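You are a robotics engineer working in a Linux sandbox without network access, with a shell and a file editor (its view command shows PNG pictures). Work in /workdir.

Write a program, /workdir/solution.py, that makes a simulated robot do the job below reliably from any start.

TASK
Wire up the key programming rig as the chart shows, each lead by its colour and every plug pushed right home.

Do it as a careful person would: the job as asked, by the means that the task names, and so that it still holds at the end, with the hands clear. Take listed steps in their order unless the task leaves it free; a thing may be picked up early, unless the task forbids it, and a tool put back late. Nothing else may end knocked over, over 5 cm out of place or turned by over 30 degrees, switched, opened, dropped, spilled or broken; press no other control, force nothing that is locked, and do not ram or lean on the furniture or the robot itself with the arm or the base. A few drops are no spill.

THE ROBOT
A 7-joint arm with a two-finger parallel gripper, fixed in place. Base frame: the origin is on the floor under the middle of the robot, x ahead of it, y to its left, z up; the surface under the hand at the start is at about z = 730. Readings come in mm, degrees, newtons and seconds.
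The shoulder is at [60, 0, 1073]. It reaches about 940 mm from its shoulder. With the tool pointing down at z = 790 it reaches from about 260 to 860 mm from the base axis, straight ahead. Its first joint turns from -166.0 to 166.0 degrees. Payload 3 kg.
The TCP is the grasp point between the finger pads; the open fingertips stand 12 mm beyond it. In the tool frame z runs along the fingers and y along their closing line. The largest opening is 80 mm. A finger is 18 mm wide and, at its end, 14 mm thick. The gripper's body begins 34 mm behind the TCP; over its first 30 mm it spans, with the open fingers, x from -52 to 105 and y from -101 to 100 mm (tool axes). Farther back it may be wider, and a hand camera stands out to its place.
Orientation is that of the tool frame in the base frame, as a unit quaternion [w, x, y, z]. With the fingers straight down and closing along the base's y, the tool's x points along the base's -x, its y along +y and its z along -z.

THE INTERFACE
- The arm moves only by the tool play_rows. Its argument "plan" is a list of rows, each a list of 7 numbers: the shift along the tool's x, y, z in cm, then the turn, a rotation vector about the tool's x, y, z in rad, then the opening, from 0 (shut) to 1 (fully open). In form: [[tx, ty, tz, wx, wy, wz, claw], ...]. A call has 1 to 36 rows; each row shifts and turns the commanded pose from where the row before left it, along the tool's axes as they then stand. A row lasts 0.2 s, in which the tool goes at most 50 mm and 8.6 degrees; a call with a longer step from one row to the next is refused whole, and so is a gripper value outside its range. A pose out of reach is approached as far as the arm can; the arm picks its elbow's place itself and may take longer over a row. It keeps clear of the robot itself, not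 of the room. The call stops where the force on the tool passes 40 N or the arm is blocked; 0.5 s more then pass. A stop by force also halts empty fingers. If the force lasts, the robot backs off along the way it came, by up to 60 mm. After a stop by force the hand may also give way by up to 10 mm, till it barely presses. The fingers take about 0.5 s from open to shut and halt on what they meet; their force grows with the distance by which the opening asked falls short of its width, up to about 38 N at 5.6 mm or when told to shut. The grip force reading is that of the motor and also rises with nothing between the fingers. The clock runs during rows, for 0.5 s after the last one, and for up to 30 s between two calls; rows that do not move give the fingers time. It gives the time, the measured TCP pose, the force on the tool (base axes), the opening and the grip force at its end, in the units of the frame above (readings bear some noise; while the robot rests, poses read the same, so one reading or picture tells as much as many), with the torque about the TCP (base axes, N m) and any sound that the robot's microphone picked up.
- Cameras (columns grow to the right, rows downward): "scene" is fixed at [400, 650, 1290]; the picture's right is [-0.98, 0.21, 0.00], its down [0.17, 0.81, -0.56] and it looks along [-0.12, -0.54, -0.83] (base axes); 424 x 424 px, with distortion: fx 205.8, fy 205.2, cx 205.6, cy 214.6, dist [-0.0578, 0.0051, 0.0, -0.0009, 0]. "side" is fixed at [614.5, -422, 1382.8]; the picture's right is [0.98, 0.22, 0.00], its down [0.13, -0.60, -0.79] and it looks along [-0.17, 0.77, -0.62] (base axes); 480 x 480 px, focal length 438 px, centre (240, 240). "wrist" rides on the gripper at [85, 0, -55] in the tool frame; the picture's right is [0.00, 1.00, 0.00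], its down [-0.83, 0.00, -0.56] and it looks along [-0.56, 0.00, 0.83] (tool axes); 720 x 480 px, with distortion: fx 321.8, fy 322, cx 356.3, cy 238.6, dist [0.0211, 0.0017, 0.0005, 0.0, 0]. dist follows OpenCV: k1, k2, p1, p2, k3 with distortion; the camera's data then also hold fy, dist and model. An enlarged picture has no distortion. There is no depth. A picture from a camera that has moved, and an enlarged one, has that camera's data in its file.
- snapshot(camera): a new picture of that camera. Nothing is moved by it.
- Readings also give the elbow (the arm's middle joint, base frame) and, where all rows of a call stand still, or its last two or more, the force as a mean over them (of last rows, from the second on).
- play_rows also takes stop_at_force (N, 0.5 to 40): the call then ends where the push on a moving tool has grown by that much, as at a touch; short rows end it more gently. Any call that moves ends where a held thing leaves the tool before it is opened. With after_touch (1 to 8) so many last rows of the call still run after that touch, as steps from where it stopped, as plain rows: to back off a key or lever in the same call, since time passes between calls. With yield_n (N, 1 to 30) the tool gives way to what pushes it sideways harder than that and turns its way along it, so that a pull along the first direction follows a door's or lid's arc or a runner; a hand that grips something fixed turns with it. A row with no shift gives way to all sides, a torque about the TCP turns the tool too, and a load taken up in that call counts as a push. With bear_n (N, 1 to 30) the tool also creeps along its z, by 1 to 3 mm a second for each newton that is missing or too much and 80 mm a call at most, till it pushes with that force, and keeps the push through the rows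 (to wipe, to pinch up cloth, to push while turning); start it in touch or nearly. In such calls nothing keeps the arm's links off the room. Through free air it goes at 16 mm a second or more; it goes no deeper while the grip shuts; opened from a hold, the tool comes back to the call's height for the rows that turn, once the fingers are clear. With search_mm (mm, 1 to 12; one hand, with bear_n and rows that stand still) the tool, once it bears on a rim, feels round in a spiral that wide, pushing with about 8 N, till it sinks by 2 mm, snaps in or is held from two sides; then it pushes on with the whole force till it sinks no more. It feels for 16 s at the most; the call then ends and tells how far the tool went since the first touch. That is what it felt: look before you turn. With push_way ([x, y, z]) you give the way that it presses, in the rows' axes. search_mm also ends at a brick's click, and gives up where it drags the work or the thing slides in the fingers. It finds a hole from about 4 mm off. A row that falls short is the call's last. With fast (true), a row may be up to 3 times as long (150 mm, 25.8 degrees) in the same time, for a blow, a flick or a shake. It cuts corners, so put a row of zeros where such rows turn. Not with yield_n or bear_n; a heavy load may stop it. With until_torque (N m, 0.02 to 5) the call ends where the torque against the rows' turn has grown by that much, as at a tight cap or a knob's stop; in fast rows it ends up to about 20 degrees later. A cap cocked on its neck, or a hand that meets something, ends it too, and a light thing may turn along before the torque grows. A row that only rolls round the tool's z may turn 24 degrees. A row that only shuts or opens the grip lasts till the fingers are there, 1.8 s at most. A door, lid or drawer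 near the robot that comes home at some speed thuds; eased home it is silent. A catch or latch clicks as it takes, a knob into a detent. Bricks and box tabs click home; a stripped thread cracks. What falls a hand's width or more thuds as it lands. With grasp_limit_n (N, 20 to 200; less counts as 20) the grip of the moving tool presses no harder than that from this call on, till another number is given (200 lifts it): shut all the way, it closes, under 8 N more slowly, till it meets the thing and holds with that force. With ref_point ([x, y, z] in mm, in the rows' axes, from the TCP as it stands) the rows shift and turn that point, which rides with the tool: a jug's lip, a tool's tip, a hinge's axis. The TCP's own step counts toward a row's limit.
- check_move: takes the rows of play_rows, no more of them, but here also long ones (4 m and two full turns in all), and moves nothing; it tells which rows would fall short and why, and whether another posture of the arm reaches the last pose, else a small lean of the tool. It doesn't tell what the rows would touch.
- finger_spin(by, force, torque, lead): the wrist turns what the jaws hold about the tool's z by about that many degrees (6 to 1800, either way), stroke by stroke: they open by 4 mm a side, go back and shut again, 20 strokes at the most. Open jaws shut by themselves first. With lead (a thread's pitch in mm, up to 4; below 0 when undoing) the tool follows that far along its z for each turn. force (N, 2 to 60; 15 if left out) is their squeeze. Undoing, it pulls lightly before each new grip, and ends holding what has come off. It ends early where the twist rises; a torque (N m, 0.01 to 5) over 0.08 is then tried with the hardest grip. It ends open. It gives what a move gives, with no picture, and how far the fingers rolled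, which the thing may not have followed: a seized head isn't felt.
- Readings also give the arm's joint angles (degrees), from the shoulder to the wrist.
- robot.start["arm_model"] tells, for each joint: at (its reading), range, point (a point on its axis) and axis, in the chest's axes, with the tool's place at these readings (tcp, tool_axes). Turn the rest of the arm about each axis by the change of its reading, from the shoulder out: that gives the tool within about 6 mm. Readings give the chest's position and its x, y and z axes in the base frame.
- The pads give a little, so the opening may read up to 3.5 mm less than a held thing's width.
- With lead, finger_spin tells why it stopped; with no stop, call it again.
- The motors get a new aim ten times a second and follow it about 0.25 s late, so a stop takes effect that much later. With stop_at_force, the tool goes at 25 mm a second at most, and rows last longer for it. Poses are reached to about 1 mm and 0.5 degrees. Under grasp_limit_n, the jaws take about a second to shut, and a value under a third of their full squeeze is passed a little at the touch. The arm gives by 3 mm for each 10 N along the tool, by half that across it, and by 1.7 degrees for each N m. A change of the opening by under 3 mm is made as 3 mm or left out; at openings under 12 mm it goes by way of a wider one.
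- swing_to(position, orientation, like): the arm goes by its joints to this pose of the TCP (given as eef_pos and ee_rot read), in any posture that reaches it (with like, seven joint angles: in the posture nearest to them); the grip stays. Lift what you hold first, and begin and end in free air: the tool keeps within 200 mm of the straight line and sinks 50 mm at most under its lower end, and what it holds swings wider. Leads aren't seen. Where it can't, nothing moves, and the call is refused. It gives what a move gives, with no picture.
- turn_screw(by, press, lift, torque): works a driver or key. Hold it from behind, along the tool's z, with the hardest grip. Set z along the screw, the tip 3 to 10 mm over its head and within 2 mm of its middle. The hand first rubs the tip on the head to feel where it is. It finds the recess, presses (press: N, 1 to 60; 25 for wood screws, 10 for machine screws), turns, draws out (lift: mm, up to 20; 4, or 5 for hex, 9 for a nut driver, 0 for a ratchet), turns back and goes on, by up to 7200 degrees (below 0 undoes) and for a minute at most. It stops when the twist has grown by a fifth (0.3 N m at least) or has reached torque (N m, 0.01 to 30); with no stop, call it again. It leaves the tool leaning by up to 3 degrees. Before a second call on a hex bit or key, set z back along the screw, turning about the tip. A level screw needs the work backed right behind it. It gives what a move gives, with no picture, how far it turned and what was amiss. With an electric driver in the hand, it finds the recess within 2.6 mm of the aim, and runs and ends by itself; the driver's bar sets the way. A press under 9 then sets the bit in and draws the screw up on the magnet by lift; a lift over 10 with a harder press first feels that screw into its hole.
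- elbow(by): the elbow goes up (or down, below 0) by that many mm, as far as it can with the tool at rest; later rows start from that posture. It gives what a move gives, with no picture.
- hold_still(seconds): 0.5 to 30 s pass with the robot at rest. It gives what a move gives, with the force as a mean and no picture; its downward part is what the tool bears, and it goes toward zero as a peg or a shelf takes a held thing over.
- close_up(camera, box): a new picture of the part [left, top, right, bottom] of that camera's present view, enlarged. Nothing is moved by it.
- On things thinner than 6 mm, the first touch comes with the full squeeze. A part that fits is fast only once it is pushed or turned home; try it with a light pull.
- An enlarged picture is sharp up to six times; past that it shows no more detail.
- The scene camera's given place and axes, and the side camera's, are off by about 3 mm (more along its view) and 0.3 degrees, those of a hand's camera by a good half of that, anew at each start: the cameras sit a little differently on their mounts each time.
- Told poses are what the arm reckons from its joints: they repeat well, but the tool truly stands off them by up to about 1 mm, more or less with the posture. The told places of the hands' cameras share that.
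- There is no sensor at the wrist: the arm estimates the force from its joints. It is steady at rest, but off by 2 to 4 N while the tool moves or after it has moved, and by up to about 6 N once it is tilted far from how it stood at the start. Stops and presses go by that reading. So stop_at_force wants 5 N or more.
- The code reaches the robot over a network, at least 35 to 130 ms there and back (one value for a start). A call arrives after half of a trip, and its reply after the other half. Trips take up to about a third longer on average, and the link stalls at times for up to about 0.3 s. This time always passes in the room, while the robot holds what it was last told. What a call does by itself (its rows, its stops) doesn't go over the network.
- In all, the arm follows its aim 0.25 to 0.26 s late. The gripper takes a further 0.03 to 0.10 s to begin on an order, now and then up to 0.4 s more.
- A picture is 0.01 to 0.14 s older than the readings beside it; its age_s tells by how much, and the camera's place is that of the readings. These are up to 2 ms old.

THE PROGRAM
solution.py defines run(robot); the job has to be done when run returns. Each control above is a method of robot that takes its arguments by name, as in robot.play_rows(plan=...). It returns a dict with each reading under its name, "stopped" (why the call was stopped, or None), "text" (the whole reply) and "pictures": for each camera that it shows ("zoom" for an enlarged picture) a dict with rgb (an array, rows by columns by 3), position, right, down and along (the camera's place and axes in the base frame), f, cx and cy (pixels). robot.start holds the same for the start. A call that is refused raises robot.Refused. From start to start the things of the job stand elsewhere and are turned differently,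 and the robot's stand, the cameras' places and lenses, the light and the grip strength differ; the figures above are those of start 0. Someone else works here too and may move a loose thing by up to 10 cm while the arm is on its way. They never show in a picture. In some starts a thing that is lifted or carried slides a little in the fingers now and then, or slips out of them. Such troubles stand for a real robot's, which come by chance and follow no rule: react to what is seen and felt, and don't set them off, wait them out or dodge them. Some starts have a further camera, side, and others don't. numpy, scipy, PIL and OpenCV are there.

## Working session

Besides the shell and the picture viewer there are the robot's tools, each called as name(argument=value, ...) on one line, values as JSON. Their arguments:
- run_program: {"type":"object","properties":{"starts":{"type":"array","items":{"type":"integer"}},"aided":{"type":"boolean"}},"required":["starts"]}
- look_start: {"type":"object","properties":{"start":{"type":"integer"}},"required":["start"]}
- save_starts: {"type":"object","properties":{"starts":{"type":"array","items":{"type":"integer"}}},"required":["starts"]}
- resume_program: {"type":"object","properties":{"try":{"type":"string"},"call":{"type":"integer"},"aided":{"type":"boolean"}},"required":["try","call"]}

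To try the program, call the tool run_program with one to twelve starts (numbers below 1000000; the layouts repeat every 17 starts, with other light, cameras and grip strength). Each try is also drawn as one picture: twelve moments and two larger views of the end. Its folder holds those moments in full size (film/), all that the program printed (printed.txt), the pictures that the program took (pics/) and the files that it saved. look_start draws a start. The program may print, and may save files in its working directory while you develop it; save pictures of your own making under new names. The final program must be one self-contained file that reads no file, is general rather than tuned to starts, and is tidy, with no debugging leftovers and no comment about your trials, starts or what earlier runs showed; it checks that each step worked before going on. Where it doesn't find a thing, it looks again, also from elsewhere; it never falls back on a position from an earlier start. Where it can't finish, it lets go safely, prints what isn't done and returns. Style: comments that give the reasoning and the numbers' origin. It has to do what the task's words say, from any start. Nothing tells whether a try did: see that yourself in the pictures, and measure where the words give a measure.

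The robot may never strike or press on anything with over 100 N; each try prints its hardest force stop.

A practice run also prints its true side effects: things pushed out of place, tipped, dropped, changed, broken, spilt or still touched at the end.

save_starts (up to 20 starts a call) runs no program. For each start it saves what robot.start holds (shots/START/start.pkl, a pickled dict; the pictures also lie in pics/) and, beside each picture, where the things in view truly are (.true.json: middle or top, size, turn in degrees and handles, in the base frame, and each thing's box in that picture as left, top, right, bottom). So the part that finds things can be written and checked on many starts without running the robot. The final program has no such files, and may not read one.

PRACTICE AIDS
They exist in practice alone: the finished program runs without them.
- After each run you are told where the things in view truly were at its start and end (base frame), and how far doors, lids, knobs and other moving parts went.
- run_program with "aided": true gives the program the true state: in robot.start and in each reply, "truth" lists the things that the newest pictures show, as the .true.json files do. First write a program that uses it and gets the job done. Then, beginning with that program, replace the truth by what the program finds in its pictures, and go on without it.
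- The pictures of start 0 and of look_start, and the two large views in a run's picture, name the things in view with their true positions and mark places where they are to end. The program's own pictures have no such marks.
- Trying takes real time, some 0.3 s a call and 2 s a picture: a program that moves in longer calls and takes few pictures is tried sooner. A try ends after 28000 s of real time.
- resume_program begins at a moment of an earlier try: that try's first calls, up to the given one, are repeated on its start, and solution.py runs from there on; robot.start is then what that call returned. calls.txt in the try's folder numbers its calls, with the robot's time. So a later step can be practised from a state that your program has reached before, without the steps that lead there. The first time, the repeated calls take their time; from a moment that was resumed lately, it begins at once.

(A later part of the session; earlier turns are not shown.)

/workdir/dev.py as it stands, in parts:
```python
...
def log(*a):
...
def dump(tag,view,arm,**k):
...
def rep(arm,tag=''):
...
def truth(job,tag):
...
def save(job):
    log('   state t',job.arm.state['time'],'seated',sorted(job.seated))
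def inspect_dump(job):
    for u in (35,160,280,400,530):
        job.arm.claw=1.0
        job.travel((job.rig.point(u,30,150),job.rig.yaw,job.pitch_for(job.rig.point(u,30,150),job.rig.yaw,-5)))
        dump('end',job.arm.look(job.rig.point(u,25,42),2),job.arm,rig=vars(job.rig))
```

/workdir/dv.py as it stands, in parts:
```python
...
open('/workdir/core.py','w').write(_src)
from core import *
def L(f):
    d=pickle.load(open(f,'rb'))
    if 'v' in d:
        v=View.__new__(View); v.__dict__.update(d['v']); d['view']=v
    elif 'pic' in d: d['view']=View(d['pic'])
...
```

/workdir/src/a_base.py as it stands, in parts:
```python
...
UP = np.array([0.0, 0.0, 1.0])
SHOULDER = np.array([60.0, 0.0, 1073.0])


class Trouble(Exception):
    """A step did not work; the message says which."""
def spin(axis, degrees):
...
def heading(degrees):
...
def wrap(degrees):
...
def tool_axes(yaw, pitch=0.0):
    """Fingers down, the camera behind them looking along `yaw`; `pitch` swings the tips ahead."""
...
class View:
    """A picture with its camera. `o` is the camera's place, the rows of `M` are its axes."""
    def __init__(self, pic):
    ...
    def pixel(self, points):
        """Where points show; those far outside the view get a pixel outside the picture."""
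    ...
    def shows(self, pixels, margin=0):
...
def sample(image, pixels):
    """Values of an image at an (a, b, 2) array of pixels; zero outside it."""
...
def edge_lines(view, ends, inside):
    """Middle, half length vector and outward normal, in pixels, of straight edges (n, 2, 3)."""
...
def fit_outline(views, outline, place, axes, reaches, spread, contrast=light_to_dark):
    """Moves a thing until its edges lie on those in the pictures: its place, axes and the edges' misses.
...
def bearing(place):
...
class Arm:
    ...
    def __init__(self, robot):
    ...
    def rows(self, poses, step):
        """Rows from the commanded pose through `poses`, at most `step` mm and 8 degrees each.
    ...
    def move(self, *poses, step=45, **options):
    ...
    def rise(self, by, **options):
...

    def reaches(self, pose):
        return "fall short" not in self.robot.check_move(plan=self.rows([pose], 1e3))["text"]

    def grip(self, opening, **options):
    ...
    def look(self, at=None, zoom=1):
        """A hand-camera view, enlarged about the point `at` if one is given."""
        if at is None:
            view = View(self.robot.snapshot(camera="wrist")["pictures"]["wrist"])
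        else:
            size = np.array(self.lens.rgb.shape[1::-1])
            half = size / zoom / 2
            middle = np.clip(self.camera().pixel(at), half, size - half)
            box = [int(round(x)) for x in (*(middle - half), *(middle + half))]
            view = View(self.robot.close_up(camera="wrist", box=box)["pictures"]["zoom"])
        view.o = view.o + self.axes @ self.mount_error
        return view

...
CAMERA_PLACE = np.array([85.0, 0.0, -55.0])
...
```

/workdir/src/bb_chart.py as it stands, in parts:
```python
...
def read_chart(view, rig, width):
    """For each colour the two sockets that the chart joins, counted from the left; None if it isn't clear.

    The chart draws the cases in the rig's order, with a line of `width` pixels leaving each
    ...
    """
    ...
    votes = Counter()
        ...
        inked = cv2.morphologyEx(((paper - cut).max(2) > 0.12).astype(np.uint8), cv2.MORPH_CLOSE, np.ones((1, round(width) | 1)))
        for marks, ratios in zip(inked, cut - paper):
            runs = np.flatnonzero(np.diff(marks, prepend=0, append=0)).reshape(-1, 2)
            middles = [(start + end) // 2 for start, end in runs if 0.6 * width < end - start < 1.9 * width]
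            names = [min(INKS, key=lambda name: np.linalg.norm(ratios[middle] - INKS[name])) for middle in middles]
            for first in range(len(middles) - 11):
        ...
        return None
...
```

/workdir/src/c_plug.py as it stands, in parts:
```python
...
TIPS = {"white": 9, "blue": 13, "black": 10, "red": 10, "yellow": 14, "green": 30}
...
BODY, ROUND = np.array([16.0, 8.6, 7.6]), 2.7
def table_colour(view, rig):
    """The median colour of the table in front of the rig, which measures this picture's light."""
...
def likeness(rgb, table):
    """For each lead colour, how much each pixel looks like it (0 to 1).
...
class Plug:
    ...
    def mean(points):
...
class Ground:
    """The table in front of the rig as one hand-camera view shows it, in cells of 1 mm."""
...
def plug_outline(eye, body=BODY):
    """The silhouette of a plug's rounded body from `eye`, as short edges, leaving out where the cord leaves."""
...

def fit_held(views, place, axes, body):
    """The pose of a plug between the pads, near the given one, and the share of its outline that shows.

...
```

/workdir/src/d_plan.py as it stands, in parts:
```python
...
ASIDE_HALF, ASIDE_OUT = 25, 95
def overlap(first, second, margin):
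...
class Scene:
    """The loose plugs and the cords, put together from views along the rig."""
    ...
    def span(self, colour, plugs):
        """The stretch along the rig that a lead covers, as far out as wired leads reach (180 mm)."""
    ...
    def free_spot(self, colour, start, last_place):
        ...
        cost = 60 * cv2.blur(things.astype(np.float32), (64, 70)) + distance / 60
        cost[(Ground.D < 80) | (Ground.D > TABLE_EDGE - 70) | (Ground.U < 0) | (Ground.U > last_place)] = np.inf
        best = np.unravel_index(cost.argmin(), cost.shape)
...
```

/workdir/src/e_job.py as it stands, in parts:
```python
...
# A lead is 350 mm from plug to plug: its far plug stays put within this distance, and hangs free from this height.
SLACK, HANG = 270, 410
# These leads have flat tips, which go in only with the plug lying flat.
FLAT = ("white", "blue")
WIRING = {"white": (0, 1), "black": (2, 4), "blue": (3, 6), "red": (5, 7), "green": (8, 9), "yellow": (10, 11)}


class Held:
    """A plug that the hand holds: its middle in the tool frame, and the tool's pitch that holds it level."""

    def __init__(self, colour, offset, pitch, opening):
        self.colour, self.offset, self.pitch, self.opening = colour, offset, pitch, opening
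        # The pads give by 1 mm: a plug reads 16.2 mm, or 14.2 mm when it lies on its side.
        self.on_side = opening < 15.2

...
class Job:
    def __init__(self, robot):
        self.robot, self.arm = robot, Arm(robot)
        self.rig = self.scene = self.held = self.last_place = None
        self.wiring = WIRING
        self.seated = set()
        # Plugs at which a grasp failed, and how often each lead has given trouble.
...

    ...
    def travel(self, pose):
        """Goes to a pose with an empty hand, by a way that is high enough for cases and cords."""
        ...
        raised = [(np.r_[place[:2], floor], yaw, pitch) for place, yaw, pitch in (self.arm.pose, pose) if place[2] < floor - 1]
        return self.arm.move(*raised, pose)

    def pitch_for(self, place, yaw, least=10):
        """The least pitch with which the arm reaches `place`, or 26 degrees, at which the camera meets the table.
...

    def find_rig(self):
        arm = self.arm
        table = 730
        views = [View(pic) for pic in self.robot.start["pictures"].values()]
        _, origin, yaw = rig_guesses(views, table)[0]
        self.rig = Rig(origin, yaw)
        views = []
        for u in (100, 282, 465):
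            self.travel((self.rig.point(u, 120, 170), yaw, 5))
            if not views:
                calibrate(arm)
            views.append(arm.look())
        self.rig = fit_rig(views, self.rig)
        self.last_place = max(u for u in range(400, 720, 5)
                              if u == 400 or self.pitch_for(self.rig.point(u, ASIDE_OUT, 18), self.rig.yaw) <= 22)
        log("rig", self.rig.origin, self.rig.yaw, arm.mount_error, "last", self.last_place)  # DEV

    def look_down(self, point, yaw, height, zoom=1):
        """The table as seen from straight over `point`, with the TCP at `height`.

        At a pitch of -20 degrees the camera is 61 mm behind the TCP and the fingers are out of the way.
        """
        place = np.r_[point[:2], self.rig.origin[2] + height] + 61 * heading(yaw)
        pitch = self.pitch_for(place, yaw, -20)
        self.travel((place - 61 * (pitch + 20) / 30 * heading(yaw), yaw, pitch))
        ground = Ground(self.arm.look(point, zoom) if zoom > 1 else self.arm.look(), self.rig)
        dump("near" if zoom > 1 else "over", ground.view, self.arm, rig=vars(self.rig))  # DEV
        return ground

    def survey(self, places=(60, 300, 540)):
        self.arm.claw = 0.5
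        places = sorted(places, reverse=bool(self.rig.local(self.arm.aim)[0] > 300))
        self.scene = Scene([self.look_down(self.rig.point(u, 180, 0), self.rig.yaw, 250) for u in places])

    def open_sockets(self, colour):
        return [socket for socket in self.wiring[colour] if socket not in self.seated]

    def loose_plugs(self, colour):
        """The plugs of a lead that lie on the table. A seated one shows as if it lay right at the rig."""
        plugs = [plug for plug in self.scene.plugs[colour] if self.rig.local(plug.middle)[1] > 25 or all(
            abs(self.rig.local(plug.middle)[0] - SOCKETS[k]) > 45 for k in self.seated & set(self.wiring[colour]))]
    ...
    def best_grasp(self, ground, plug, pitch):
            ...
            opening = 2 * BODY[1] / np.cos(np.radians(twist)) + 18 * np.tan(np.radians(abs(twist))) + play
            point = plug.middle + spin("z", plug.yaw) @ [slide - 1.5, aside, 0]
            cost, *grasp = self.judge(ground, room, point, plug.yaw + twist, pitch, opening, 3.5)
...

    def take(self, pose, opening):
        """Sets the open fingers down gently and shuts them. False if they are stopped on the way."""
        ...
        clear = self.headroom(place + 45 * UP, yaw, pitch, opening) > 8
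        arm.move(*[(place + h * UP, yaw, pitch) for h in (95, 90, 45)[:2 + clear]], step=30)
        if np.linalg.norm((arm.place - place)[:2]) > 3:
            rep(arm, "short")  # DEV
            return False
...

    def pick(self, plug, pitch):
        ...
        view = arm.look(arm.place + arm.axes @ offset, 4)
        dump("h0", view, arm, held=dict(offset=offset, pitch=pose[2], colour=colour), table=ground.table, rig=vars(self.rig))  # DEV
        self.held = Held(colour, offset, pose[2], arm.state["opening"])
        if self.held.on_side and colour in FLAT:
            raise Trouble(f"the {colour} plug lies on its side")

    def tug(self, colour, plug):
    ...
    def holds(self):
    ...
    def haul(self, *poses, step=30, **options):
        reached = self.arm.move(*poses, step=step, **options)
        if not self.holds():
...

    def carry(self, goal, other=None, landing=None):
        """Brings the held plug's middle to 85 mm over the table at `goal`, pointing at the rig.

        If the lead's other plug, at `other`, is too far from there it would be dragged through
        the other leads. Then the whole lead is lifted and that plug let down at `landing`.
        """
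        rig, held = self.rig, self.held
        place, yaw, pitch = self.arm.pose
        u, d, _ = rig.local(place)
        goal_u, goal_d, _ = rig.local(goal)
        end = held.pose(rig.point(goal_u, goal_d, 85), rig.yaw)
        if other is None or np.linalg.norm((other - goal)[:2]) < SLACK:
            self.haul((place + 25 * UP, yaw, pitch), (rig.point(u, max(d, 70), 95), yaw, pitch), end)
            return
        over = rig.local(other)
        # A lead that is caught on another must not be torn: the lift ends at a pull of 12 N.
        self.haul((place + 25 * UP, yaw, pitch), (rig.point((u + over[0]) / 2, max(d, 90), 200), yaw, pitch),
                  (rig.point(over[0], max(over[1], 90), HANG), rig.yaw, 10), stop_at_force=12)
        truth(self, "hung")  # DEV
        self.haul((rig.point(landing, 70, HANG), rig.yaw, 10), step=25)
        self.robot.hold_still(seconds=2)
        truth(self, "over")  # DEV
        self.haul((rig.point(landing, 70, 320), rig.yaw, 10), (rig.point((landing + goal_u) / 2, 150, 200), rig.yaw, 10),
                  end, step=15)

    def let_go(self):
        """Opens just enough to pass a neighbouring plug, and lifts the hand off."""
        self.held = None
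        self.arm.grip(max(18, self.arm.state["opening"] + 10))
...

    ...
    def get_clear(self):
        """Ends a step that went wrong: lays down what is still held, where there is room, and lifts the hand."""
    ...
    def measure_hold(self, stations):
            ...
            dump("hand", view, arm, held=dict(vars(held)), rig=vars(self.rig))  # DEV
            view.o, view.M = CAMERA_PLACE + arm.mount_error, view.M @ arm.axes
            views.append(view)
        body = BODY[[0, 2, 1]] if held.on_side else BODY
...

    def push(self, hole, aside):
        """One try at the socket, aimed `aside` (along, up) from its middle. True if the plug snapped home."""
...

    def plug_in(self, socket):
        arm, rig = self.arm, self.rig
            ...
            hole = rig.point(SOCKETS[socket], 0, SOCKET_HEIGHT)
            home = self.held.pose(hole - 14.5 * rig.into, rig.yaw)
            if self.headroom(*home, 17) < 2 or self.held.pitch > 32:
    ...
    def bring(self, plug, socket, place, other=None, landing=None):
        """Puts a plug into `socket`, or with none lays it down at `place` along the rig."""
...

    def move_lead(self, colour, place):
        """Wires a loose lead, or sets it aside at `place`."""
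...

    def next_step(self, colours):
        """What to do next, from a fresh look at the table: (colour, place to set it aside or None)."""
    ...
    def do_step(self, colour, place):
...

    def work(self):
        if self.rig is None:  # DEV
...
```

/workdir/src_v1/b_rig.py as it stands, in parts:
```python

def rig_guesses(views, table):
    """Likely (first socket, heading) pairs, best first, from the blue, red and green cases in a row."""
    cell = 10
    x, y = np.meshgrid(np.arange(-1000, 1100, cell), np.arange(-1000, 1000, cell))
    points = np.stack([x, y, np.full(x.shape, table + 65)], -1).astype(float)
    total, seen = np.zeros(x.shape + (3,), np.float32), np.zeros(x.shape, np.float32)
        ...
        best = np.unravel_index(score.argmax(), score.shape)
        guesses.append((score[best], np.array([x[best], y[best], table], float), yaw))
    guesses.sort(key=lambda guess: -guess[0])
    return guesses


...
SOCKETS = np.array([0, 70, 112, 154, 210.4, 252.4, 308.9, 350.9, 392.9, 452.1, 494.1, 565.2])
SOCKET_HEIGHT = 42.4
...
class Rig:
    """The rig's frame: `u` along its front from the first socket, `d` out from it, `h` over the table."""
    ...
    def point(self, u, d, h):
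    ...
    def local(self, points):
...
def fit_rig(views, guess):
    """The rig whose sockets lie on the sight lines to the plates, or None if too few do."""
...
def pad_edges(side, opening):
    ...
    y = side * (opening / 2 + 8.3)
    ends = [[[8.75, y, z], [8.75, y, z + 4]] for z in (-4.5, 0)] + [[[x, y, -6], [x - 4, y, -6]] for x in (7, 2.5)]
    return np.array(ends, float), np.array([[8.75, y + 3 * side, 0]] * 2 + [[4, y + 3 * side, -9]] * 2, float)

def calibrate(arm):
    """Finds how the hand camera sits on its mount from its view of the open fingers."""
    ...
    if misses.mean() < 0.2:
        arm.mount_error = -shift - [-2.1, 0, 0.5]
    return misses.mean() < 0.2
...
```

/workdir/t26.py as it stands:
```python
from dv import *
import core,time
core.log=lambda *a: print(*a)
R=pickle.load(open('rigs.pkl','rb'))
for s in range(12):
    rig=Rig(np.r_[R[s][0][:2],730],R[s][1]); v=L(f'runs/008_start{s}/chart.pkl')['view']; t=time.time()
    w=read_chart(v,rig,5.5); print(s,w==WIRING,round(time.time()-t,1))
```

```bash
cd /workdir && python3 - <<'E'
def sub(p,pairs):
    s=open(p).read()
    for a,b in pairs:
        assert s.count(a)==1,(p,a,s.count(a))
        s=s.replace(a,b)
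    open(p,'w').write(s)
def between(p,a,b,new):
    s=open(p).read(); i=s.index(a); j=s.index(b,i) if b else len(s); open(p,'w').write(s[:i]+new+s[j:])
sub('src/bb_chart.py',[('for marks, ratios in zip(inked, cut - paper):','for marks, ratios, line in zip(inked, cut - paper, cut):'),
('''            middles = [(start + end) // 2 for start, end in runs if 0.6 * width < end - start < 1.9 * width]
''','''            # A line has the same paper on both sides, which the chart's edge has not.
            middles = [(start + end) // 2 for start, end in runs if 0.7 * width < end - start < 1.9 * width
                       and np.abs(line[max(start - 2, 0)] - line[min(end + 1, len(line) - 1)]).max() < 0.12]
''')])
sub('src/a_base.py',[('''    def reaches(self, pose):
        return "fall short" not in self.robot.check_move(plan=self.rows([pose], 1e3))["text"]
''','''    def fly(self, *poses, **options):
        """A move through free air. After a stop the commanded pose is only roughly known; here the readings correct it."""
        reached = self.move(*poses, **options)
        if np.linalg.norm(self.place - self.aim) > 2:
            log("  resync", self.place - self.aim)  # DEV
            self.aim = self.place
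            reached = reached and self.move(poses[-1], **options)
        return reached

    def straighten(self):
        """Brings the elbow back over the line to the hand, since it drifts aside from move to move."""
        place, yaw, pitch = self.pose
        x, y, z, w = Rotation.from_matrix(tool_axes(yaw, pitch)).as_quat()
        way = bearing(place)
        try:
            self.state = self.robot.swing_to(position=np.round(place, 1).tolist(), orientation=[w, x, y, z],
                                             like=[way, 10, 0, 120, 0, 70, wrap(way - yaw)])
            self.aim, self.aim_axes = np.round(place, 1), tool_axes(yaw, pitch)
            if self.state["stopped"]:
                self.aim, self.aim_axes = self.place, self.axes
            rep(self, "swing")  # DEV
        except self.robot.Refused:
            log("swing refused")  # DEV
            self.state = self.robot.elbow(by=200)
''')])
between('src/b_rig.py','def rig_guesses','    cell = 10','''def guess_rig(views):
    """The rig to about 20 mm, from its blue, red and green cases in a row, and a score: 0.25 or more if it is in view."""
''')
sub('src/b_rig.py',[('table + 65','TABLE + 65'),
('''        guesses.append((score[best], np.array([x[best], y[best], table], float), yaw))
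    guesses.sort(key=lambda guess: -guess[0])
    return guesses
''','''        guesses.append((Rig(np.array([x[best], y[best], TABLE], float), yaw), score[best]))
    return max(guesses, key=lambda guess: guess[1])
'''),
('''[[[8.75, y, z], [8.75, y, z + 4]] for z in (-4.5, 0)] + [[[x, y, -6], [x - 4, y, -6]] for x in (7, 2.5)]''','''[[[10.85, y, z], [10.85, y, z + 4]] for z in (-5, -0.5)] + [[[x, y, -6.5], [x - 4, y, -6.5]] for x in (9.1, 4.6)]'''),
('''[[8.75, y + 3 * side, 0]] * 2 + [[4, y + 3 * side, -9]] * 2''','''[[10.85, y + 3 * side, -0.5]] * 2 + [[6, y + 3 * side, -9.5]] * 2'''),
('arm.mount_error = -shift - [-2.1, 0, 0.5]','arm.mount_error = -shift')])
sub('src/a_base.py',[('SHOULDER = np.array([60.0, 0.0, 1073.0])\n','SHOULDER = np.array([60.0, 0.0, 1073.0])\n# The table\'s rough height; the fit of the rig gives the exact one.\nTABLE = 730\n')])
between('src/c_plug.py','def fit_held',None,'''def slopes(view):
    return [ndimage.gaussian_filter(view.rgb.astype(np.float32), (2, 2, 0), order=order) for order in ((0, 1, 0), (1, 0, 0))]


def outline_scores(view, slope, place, axes, body, shifts):
    """How well a plug's outline lies on the picture's edges (0 to 1), for each of its shifts from a pose."""
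    ends, inside = (place + points @ axes.T for points in plug_outline((view.o - place) @ axes, body))
    normal = edge_lines(view, ends, inside)[2]
    pixels = view.pixel(ends.mean(1) + shifts[:, None])
    step = np.linalg.norm(sum(sample(slope[k], pixels) * normal[:, k, None] for k in (0, 1)), axis=2)
    # Edges across the plug are few, but they alone tell where it is along its length.
    weight = 1 + 2 * np.abs(normal[:, 1])
    return (step / (step + 4)) @ weight / weight.sum()


def fit_held(views, place, axes, body):
    """The pose of a plug between the pads, near the given one, and the share of its outline that shows.

    The views and the pose are in the tool frame. The plug's edges stay put from view to view and
    those of the background do not. The pads leave the plug free only to slide and tip in their
    plane, so that plane is searched first.
    """
    shifts = np.array(list(product(np.arange(-10, 10.1, 0.5), (-0.3, 0, 0.3), np.arange(-7, 7.1, 0.5)))) @ axes.T
    pictures, best = [(view, slopes(view)) for view in views], []
    for tip in np.arange(-24, 25, 2):
        turned = axes @ spin("y", tip)
        score = np.mean([outline_scores(*picture, place, turned, body, shifts) for picture in pictures], 0)
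        best.append((score.max() - abs(tip) / 1000, place + shifts[score.argmax()], turned))
    _, place, axes = max(best, key=lambda entry: entry[0])
    place, axes, misses = fit_outline(views, lambda eye: plug_outline(eye, body), place, axes, [0.7, 0.4, 0.3],
                                      [3, 3, 3, 0.3, 6, 0.3], any_step)
    return place, axes, np.mean(misses < 0.2)


def colour_shares(view, table, middle, axes):
    """How much the top of a plug at this pose looks like each lead colour."""
    top = np.array([list(product(range(-10, 11, 2), range(-4, 5, 2), [BODY[2]]))])
    likes = likeness(sample(view.rgb, view.pixel(middle + top @ axes.T)), table)
    return {colour: like.mean() for colour, like in likes.items()}


# A plug that is right home has its middle this far from the front of its case.
HOME = 15


def fit_seated(view, rig, socket, colour):
    """How far a plug stands out from being home in a socket; None if no plug of this colour is in it."""
    outs = np.array(list(product(np.arange(-3, TIPS[colour] + 3, 0.25), np.arange(-1, 1.1, 0.25))))
    home, axes = rig.point(SOCKETS[socket], HOME, SOCKET_HEIGHT), spin("z", rig.yaw)
    scores = outline_scores(view, slopes(view), home, axes, BODY, outs @ [-rig.into, rig.along])
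    out = outs[scores.argmax(), 0]
    share = colour_shares(view, table_colour(view, rig), home - out * rig.into, axes)[colour]
    log("  seated", socket, "out", out, "score", scores.max(), "colour", share)  # DEV
    return out if scores.max() > 0.4 and share > 0.3 else None
''')
J='src/e_job.py'
sub(J,[('SLACK, HANG = 270, 410','SLACK, HANG = 270, 390'),
('WIRING = {"white": (0, 1), "black": (2, 4), "blue": (3, 6), "red": (5, 7), "green": (8, 9), "yellow": (10, 11)}\n',''),
('''        self.rig = self.scene = self.held = self.last_place = None
        self.wiring = WIRING
''','''        self.rig = self.wiring = self.last_place = self.scene = self.held = None
'''),
('return self.arm.move(*raised, pose)','return self.arm.fly(*raised, pose)'),
('''        self.scene = Scene([self.look_down(self.rig.point(u, 180, 0), self.rig.yaw, 250) for u in places])
''','''        self.scene = Scene([self.look_down(self.rig.point(u, 180, 0), self.rig.yaw, 250) for u in places])
        self.arm.straighten()
'''),
('point = plug.middle + spin("z", plug.yaw) @ [slide - 1.5, aside, 0]','point = plug.middle + spin("z", plug.yaw) @ [slide - 2.5, aside, 0]'),
('''        arm.move(*[(place + h * UP, yaw, pitch) for h in (95, 90, 45)[:2 + clear]], step=30)
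        if np.linalg.norm((arm.place - place)[:2]) > 3:
''','''        if not arm.fly(*[(place + h * UP, yaw, pitch) for h in (95, 90, 45)[:2 + clear]], step=30):
'''),
('reached = self.arm.move(*poses, step=step, **options)','reached = self.arm.fly(*poses, step=step, **options)'),
('''    def __init__(self, colour, offset, pitch, opening):
        self.colour, self.offset, self.pitch, self.opening = colour, offset, pitch, opening
''','''    def __init__(self, colour, offset, pitch, opening):
        self.colour, self.offset, self.pitch, self.opening = colour, offset, pitch, opening
'''),
('''        dump("h0", view, arm, held=dict(offset=offset, pitch=pose[2], colour=colour), table=ground.table, rig=vars(self.rig))  # DEV
''','''        dump("h0", view, arm, held=dict(offset=offset, pitch=pose[2], colour=colour), table=ground.table, rig=vars(self.rig))  # DEV
        shares = colour_shares(view, ground.table, plug.middle, spin("z", pose[1]))
        if max(shares.values()) > shares[colour] + 0.6:
            raise Trouble(f"what the fingers found is not the {colour} plug")
'''),
('''            view.o, view.M = CAMERA_PLACE + arm.mount_error, view.M @ arm.axes
''','''            view.o, view.M = CAMERA_PLACE + arm.mount_error, views[0].M if views else view.M @ arm.axes
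'''),
('home = self.held.pose(hole - 14.5 * rig.into, rig.yaw)','home = self.held.pose(hole - HOME * rig.into, rig.yaw)'),
])
between(J,'    def find_rig','    def look_down','''    def find_rig(self):
        """Finds the rig roughly from afar, then exactly from three views of its sockets."""
        arm = self.arm
        views = [View(pic) for pic in self.robot.start["pictures"].values()]
        # If the first pictures mislead, the hand camera looks round the robot from 300 mm over the table.
        for way in (None, 0, 45, 90, -45, -90):
            if way is not None:
                arm.fly((np.r_[SHOULDER[:2], TABLE + 300] + 450 * heading(way), way, 0))
                views.append(arm.look())
            rig = guess_rig(views)[0]
            arm.fly((rig.point(282, 170, 300), rig.yaw, 0))
            views.append(arm.look())
            rig, score = guess_rig(views[-1:])
            log("guess", rig.origin, rig.yaw, score)  # DEV
            if score < 0.2:
                continue
            arm.grip(80)
            fronts, calibrated = [], False
            for u in (100, 282, 465):
                arm.fly((rig.point(u, 120, 170), rig.yaw, 5))
                calibrated = calibrated or calibrate(arm)
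                fronts.append(arm.look())
            self.rig = rig = fit_rig(fronts, rig)
            if rig:
                # The table goes on for 270 mm beyond the last socket, but the arm's reach may end sooner.
                self.last_place = max(u for u in range(400, 720, 5)
                                      if u == 400 or self.pitch_for(rig.point(u, ASIDE_OUT, 18), rig.yaw) <= 22)
                log("rig", rig.origin, rig.yaw, calibrated, arm.mount_error, "last", self.last_place)  # DEV
                return
            arm.rise(130)
        raise Trouble("the rig was not found")

    def find_wiring(self):
        """Reads the chart, which leans behind the rig with lines 7.5 mm wide."""
        for zoom, u in product((1.5, 1), (282, 200, 364)):
            chart = self.rig.point(u, -200, 80)
            self.travel((self.rig.point(u, 150, 250), self.rig.yaw, 20))
            view = self.arm.look(chart, zoom)
            dump("chart", view, self.arm, rig=vars(self.rig))  # DEV
            self.wiring = read_chart(view, self.rig, 7.5 * view.K[0, 0] / np.linalg.norm(chart - view.o))
            if self.wiring:
                return
        raise Trouble("the chart could not be read")

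''')
sub(J,[('self.arm.look(point, zoom) if zoom > 1 else self.arm.look()','self.arm.look(point, zoom)')])
sub('src/a_base.py',[('''"""A hand-camera view, enlarged about the point `at` if one is given."""
        if at is None:''','''"""A hand-camera view, enlarged `zoom` times about the point `at`."""
        if zoom == 1:''')])
between(J,'    def carry(','    def let_go','''    def carry(self, goal, other=None, landing=None):
        """Brings the held plug's middle to 85 mm over the table at `goal`, pointing at the rig.

        With a `landing` the whole lead is lifted, and its other plug, which lies at `other`, is
        let down at that place along the rig. It hangs 65 mm behind the hand.
        """
        rig = self.rig
        place, yaw, pitch = self.arm.pose
        u, d, _ = rig.local(place)
        goal_u, goal_d, _ = rig.local(goal)
        end = self.held.pose(rig.point(goal_u, goal_d, 85), rig.yaw)
        if landing is None:
            self.haul((place + 25 * UP, yaw, pitch), (rig.point(u, max(d, 70), 95), yaw, pitch), end)
            return

        def aloft(u, d, h):
            return rig.point(u, d, h), rig.yaw, self.pitch_for(rig.point(u, d, h), rig.yaw)

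        other_u, other_d, _ = rig.local(other)
        # A lead that is caught on another must not be torn: the lift ends at a pull of 12 N.
        self.haul((place + 25 * UP, yaw, pitch), aloft((u + other_u) / 2, max(d, 110), 200),
                  aloft(np.clip(other_u, 0, self.last_place - 40), np.clip(other_d, 110, 160), HANG), stop_at_force=12)
        self.haul(aloft(landing, 70, HANG), step=25)
        self.robot.hold_still(seconds=2)
        truth(self, "over")  # DEV
        self.haul(aloft(landing, 70, 320), aloft((landing + goal_u) / 2, 150, 200), end, step=15)

''')
between(J,'    def push(','    def plug_in','''    def press(self, pose, depth, length):
        """Pushes the held plug along `pose(ahead)` until it bears firmly. True if it snapped home on the way."""
        arm = self.arm
        rest, ahead, snapped = arm.force, depth() + 9, False
        for _ in range(25):
            moved = arm.move(pose(ahead), step=2)
            snapped = snapped or "snap" in arm.heard
            force = (rest - arm.force) @ self.rig.into
            log("  push", ahead, "depth", depth(), "F", force, "side", self.rig.local(arm.force - rest + self.rig.origin)[[0, 2]], arm.heard, arm.state["stopped"])  # DEV
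            # Plugs take up to 25 N. One that bears 15 N before it has gone in by 4 mm has missed the hole.
            if not (moved and self.holds()) or force > (22 if snapped else 32) or (force > 15 and depth() < 4) or depth() > length + 12:
                break
            # The arm is a spring of up to 3.6 N a millimetre, so this step can't take the force much over 30 N.
            ahead += np.clip((30 - force) / 3.6, 1.5, 7)
        arm.move(pose(depth() + 0.5), step=4)
        return snapped

    def push(self, hole, aside):
        """One try at the socket, aimed `aside` (along, up) from its middle. True if the plug snapped home."""
        arm, rig, held = self.arm, self.rig, self.held
        length = TIPS[held.colour]
        target = hole + aside[0] * rig.along + aside[1] * UP
        tip = held.offset + (length + BODY[0]) * tool_axes(0, held.pitch)[0]
        error = np.zeros(3)

        def pose(depth):
            return held.pose(target - error + (depth - length - BODY[0]) * rig.into, rig.yaw)

        def depth():
            return (arm.place + arm.axes @ tip - target) @ rig.into

        self.haul(pose(-14), step=12)
        # The joints' friction leaves the hand up to 1.5 mm off its aim; take that out on the way in.
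        for gap in (-8, -3):
            arm.move(pose(gap), step=3)
            miss = arm.place + arm.axes @ tip - target
            error += 0.7 * (miss - (miss @ rig.into) * rig.into)
        snapped = self.holds() and self.press(pose, depth, length)
        if not snapped:
            self.haul(pose(-14), step=4)
        return snapped

''')
between(J,'    def move_lead','    def next_step','''    def choose_ends(self, colour, plugs, goals):
        """Which of a lead's plugs goes first (0 is the left one), and where to let the other down.

        The cord drags the other plug until it is about 100 mm to the side of the first. If that
        way is long or leads through other leads, the lead is lifted instead; else the place is None.
        """
        along = [self.rig.local(plug.middle)[0] for plug in plugs]
        things = [self.scene.span(name, self.loose_plugs(name)) for name in TIPS if name != colour and self.loose_plugs(name)]
        things += [(SOCKETS[k] - 8, SOCKETS[k] + 8) for k in self.seated] + [(-200, -50), (self.last_place + 30, 900)]
        first = int(np.mean(goals) > np.mean(along))
        start = along[1 - first]
        end = np.clip(start, goals[first] - 100, goals[first] + 100)
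        short = np.linalg.norm(plugs[1 - first].middle - self.rig.point(goals[first], 72, BODY[2])) < SLACK
        if short and (abs(end - start) < 30 or not any(overlap(sorted((start, end)), span, 10) for span in things)):
            return first, None
        # A plug that is let down lies at least 62 mm from the first, with its tip turned away from it.
        options = []
        for (first, side), offset in product(((0, 1), (1, -1)), (62, 75, 90, 105, 120)):
            landing = goals[first] + side * offset
            stretch = sorted((landing - side * 30, landing + side * (22 + 0.8 * TIPS[colour])))
            options.append((sum(overlap(stretch, span, 8) for span in things) + offset / 20, first, landing))
        return min(options)[1:]

    def move_lead(self, colour, place):
        """Wires a loose lead, or sets it aside at `place`."""
        rig = self.rig
        plugs = self.loose_plugs(colour)
        # Left and right as seen along the plugs, so that the cord does not come to cross itself.
        way = sum(heading(plug.yaw) for plug in plugs) + 0.5 * rig.into
        plugs.sort(key=lambda plug: np.cross(plug.middle, way)[2])
        sockets = self.wiring[colour] if place is None else (None, None)
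        goals = SOCKETS[list(sockets)] if place is None else np.array([place - ASIDE_HALF, place + ASIDE_HALF])
        first, landing = self.choose_ends(colour, plugs, goals)
        log("ends", colour, "first", first, "goal", goals[first], "landing", landing)  # DEV
        second = 1 - first
        self.bring(plugs[first], sockets[first], goals[first], plugs[second].middle, landing)
        self.survey([np.clip(goals[first] + (80 if second else -80), 60, 540)])
        laid = rig.point(goals[first], ASIDE_OUT, BODY[2])
        rest = [plug for plug in self.loose_plugs(colour) if place is None or np.linalg.norm(plug.middle - laid) > 15]
        if rest:
            self.bring(max(rest, key=lambda plug: np.linalg.norm(plug.middle - laid)), sockets[second], goals[second])

''')
between(J,'    def work(self)',None,'''    def inspect(self):
        """Looks at every seated plug, since a cord may have pulled on it. Returns one that stands out, if any."""
        rig = self.rig
        self.arm.claw = 1.0
        for group in np.array_split(np.arange(len(SOCKETS)), 6):
            u = SOCKETS[group].mean()
            self.travel((rig.point(u, 30, 150), rig.yaw, self.pitch_for(rig.point(u, 30, 150), rig.yaw, -5)))
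            view = self.arm.look(rig.point(u, 25, SOCKET_HEIGHT), 2.5)
            dump("end", view, self.arm, rig=vars(rig), group=group)  # DEV
            for colour, socket in product(self.wiring, group):
                if socket in self.seated & set(self.wiring[colour]):
                    out = fit_seated(view, rig, socket, colour)
                    if out is None or out > 1.5:
                        return colour, socket, out
        return None

    def press_again(self, colour, socket, out):
        """Grips a plug that stands `out` in its socket (None: doubtful) and pushes it home."""
        arm, rig = self.arm, self.rig
        middle = rig.point(SOCKETS[socket], HOME + (out or 0), SOCKET_HEIGHT)
        pitch = self.pitch_for(middle + 10 * UP, rig.yaw)
        held = Held(colour, np.array([-3.0, 0, 9.5]), pitch, 16.2)
        self.travel(held.pose(middle + 95 * UP, rig.yaw))
        if not self.take(held.pose(middle, rig.yaw), 27):
            raise Trouble(f"the fingers did not get to the {colour} plug in socket {socket + 1}")
        if arm.state["opening"] < 13:
            self.seated.remove(socket)
            raise Trouble(f"the {colour} plug has come out of socket {socket + 1}")
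        held.opening, self.held, start = arm.state["opening"], held, arm.place
        length = TIPS[colour]
        self.press(lambda depth: (start + (depth - length) * rig.into, rig.yaw, pitch),
                   lambda: length + (arm.place - start) @ rig.into, length)
        self.let_go()

    def work(self):
        self.find_rig()
        self.find_wiring()
        for _ in range(60):
            colours = [colour for colour in self.wiring if self.open_sockets(colour) and self.troubles[colour] < 12]
            fault = None if colours else self.inspect()
            if not colours and (fault is None or self.troubles[fault[0]] >= 12):
                break
            step = fault or self.next_step(colours)
            save(self)  # DEV
            try:
                if fault:
                    self.troubles[fault[0]] += 3
                    self.press_again(*fault)
                else:
                    self.do_step(*step)
            except (Trouble, self.robot.Refused) as trouble:
                print(trouble)
                log("TROUBLE", trouble)  # DEV
                self.troubles[step[0]] += 1
                self.get_clear()
        self.travel((self.rig.point(300, 150, 250), self.rig.yaw, 0))
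        log("END", sorted(self.seated), self.troubles)  # DEV


def run(robot):
    Job(robot).work()
''')
sub('src/d_plan.py',[('(Ground.D < 80) |','(Ground.D < 115) |')])
E
python3 - <<'E'
s=open('/workdir/dev.py').read(); s=s[:s.index('def inspect_dump')]; open('/workdir/dev.py','w').write(s)
s=open('/workdir/dv.py').read().replace("from core import *\n","from core import *\nimport core\ncore.log=lambda *a: None\nWIRING={'white': (0, 1), 'black': (2, 4), 'blue': (3, 6), 'red': (5, 7), 'green': (8, 9), 'yellow': (10, 11)}\n"); open('/workdir/dv.py','w').write(s)
E
./mk.sh; python3 t26.py | grep chart; cat > t27.py <<'E'
from dv import *
out=[]
core.log=lambda *a: out.append(f'{a[1]}:{a[3]:.1f}/{a[5]:.2f}/{a[7]:.2f}')
for run in sys.argv[1:]:
    for f in sorted(glob.glob(f'runs/{run}/*end.pkl')):
        d=L(f); rig=Rig(d['rig']['origin'],d['rig']['yaw']); u=rig.local(d['pos'])[0]
        for c,p in WIRING.items():
            for k in p:
                if abs(SOCKETS[k]-u)<60: fit_seated(d['view'],rig,k,c)
    print(run,' '.join(out)); out.clear()
    for f in sorted(glob.glob(f'runs/{run}/*h0.pkl')):
        d=L(f); h=d['held']; sh=colour_shares(d['view'],d['table'],d['pos']+d['R']@h['offset'],d['R']@tool_axes(0,h['pitch']).T)
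        out.append(f"{h['colour'][:3]}:{sh[h['colour']]:.1f}/{max(v for k,v in sh.items() if k!=h['colour']):.1f}")
    print('   ',' '.join(out)); out.clear()
E
python3 t27.py 014_start10 014_start3 014_start7
```

```text
chart [('whi whi bla blu bla red blu red gre gre yel yel', 51), ('', 0)]
chart [('whi whi bla blu bla red blu red gre gre yel yel', 23), ('', 0)]
chart [('whi whi bla blu bla red blu red gre gre yel yel', 46), ('', 0)]
chart [('whi whi bla blu bla red blu red gre gre yel yel', 52), ('', 0)]
chart [('', 0), ('', 0)]
chart [('whi whi bla blu bla red blu red gre gre yel yel', 40), ('', 0)]
chart [('whi whi bla blu bla red blu red gre gre yel yel', 52), ('whi bla blu bla red blu red gre gre yel yel whi', 1)]
chart [('whi whi bla blu bla red blu red gre gre yel yel', 37), ('', 0)]
chart [('whi whi bla blu bla red blu red gre gre yel yel', 52), ('', 0)]
chart [('', 0), ('', 0)]
chart [('whi whi bla blu bla red blu red gre gre yel yel', 1), ('', 0)]
chart [('whi whi bla blu bla red blu red gre gre yel yel', 52), ('', 0)]
014_start10 0:0.0/0.89/1.00 1:0.0/0.89/1.00 2:-0.2/0.68/1.00 4:-0.5/0.70/1.00 3:0.0/0.82/1.00 6:-0.2/0.80/1.00 5:-0.2/0.80/1.00 7:0.0/0.79/1.00 8:0.0/0.74/1.00 9:0.0/0.73/1.00 10:0.5/0.86/1.00 11:0.5/0.84/1.00
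    red:1.0/0.0 red:1.0/0.0 yel:0.7/0.0 yel:1.0/0.0 blu:1.0/0.0 blu:0.5/0.3 gre:1.0/0.0 gre:1.0/0.0 whi:0.7/0.0 whi:1.0/0.0 bla:1.0/0.0 bla:1.0/0.0 blu:1.0/0.0 blu:1.0/0.0 red:1.0/0.0 red:0.0/0.9
014_start3 0:1.0/0.89/1.00 1:0.8/0.89/1.00 2:0.2/0.69/1.00 4:0.5/0.72/1.00 3:0.5/0.82/1.00 6:0.2/0.82/1.00 5:0.2/0.81/1.00 7:-0.2/0.79/1.00 8:0.0/0.76/1.00 9:0.0/0.75/1.00 10:0.0/0.87/1.00 11:0.2/0.85/1.00
    red:1.0/0.0 red:1.0/0.0 blu:1.0/0.0 blu:1.0/0.0 yel:0.9/0.0 yel:1.0/0.0 blu:1.0/0.0 blu:1.0/0.0 gre:0.9/0.0 gre:1.0/0.0 whi:0.7/0.0 whi:0.9/0.0 whi:0.3/0.4 bla:1.0/0.0 bla:0.9/0.0 blu:1.0/0.0 blu:1.0/0.0 red:1.0/0.0 red:1.0/0.0 red:1.0/0.0 red:0.8/0.0
014_start7 0:0.8/0.89/1.00 1:0.8/0.89/1.00 2:0.0/0.66/1.00 4:0.2/0.72/1.00 3:0.5/0.81/1.00 6:1.0/0.80/1.00 5:0.8/0.80/1.00 7:0.0/0.79/1.00 8:0.2/0.75/1.00 9:0.2/0.74/1.00 10:0.2/0.86/1.00 11:-3.0/0.40/0.00
    yel:1.0/0.0 yel:0.7/0.0 blu:1.0/0.0 blu:1.0/0.0 gre:1.0/0.0 gre:1.0/0.0 whi:0.9/0.0 whi:0.3/0.6 whi:0.3/0.5 whi:0.8/0.0 whi:0.6/0.3 bla:1.0/0.0 bla:0.9/0.0 blu:1.0/0.0 blu:1.0/0.0 red:1.0/0.0 red:0.2/0.5 yel:0.8/0.0 whi:1.0/0.0
```

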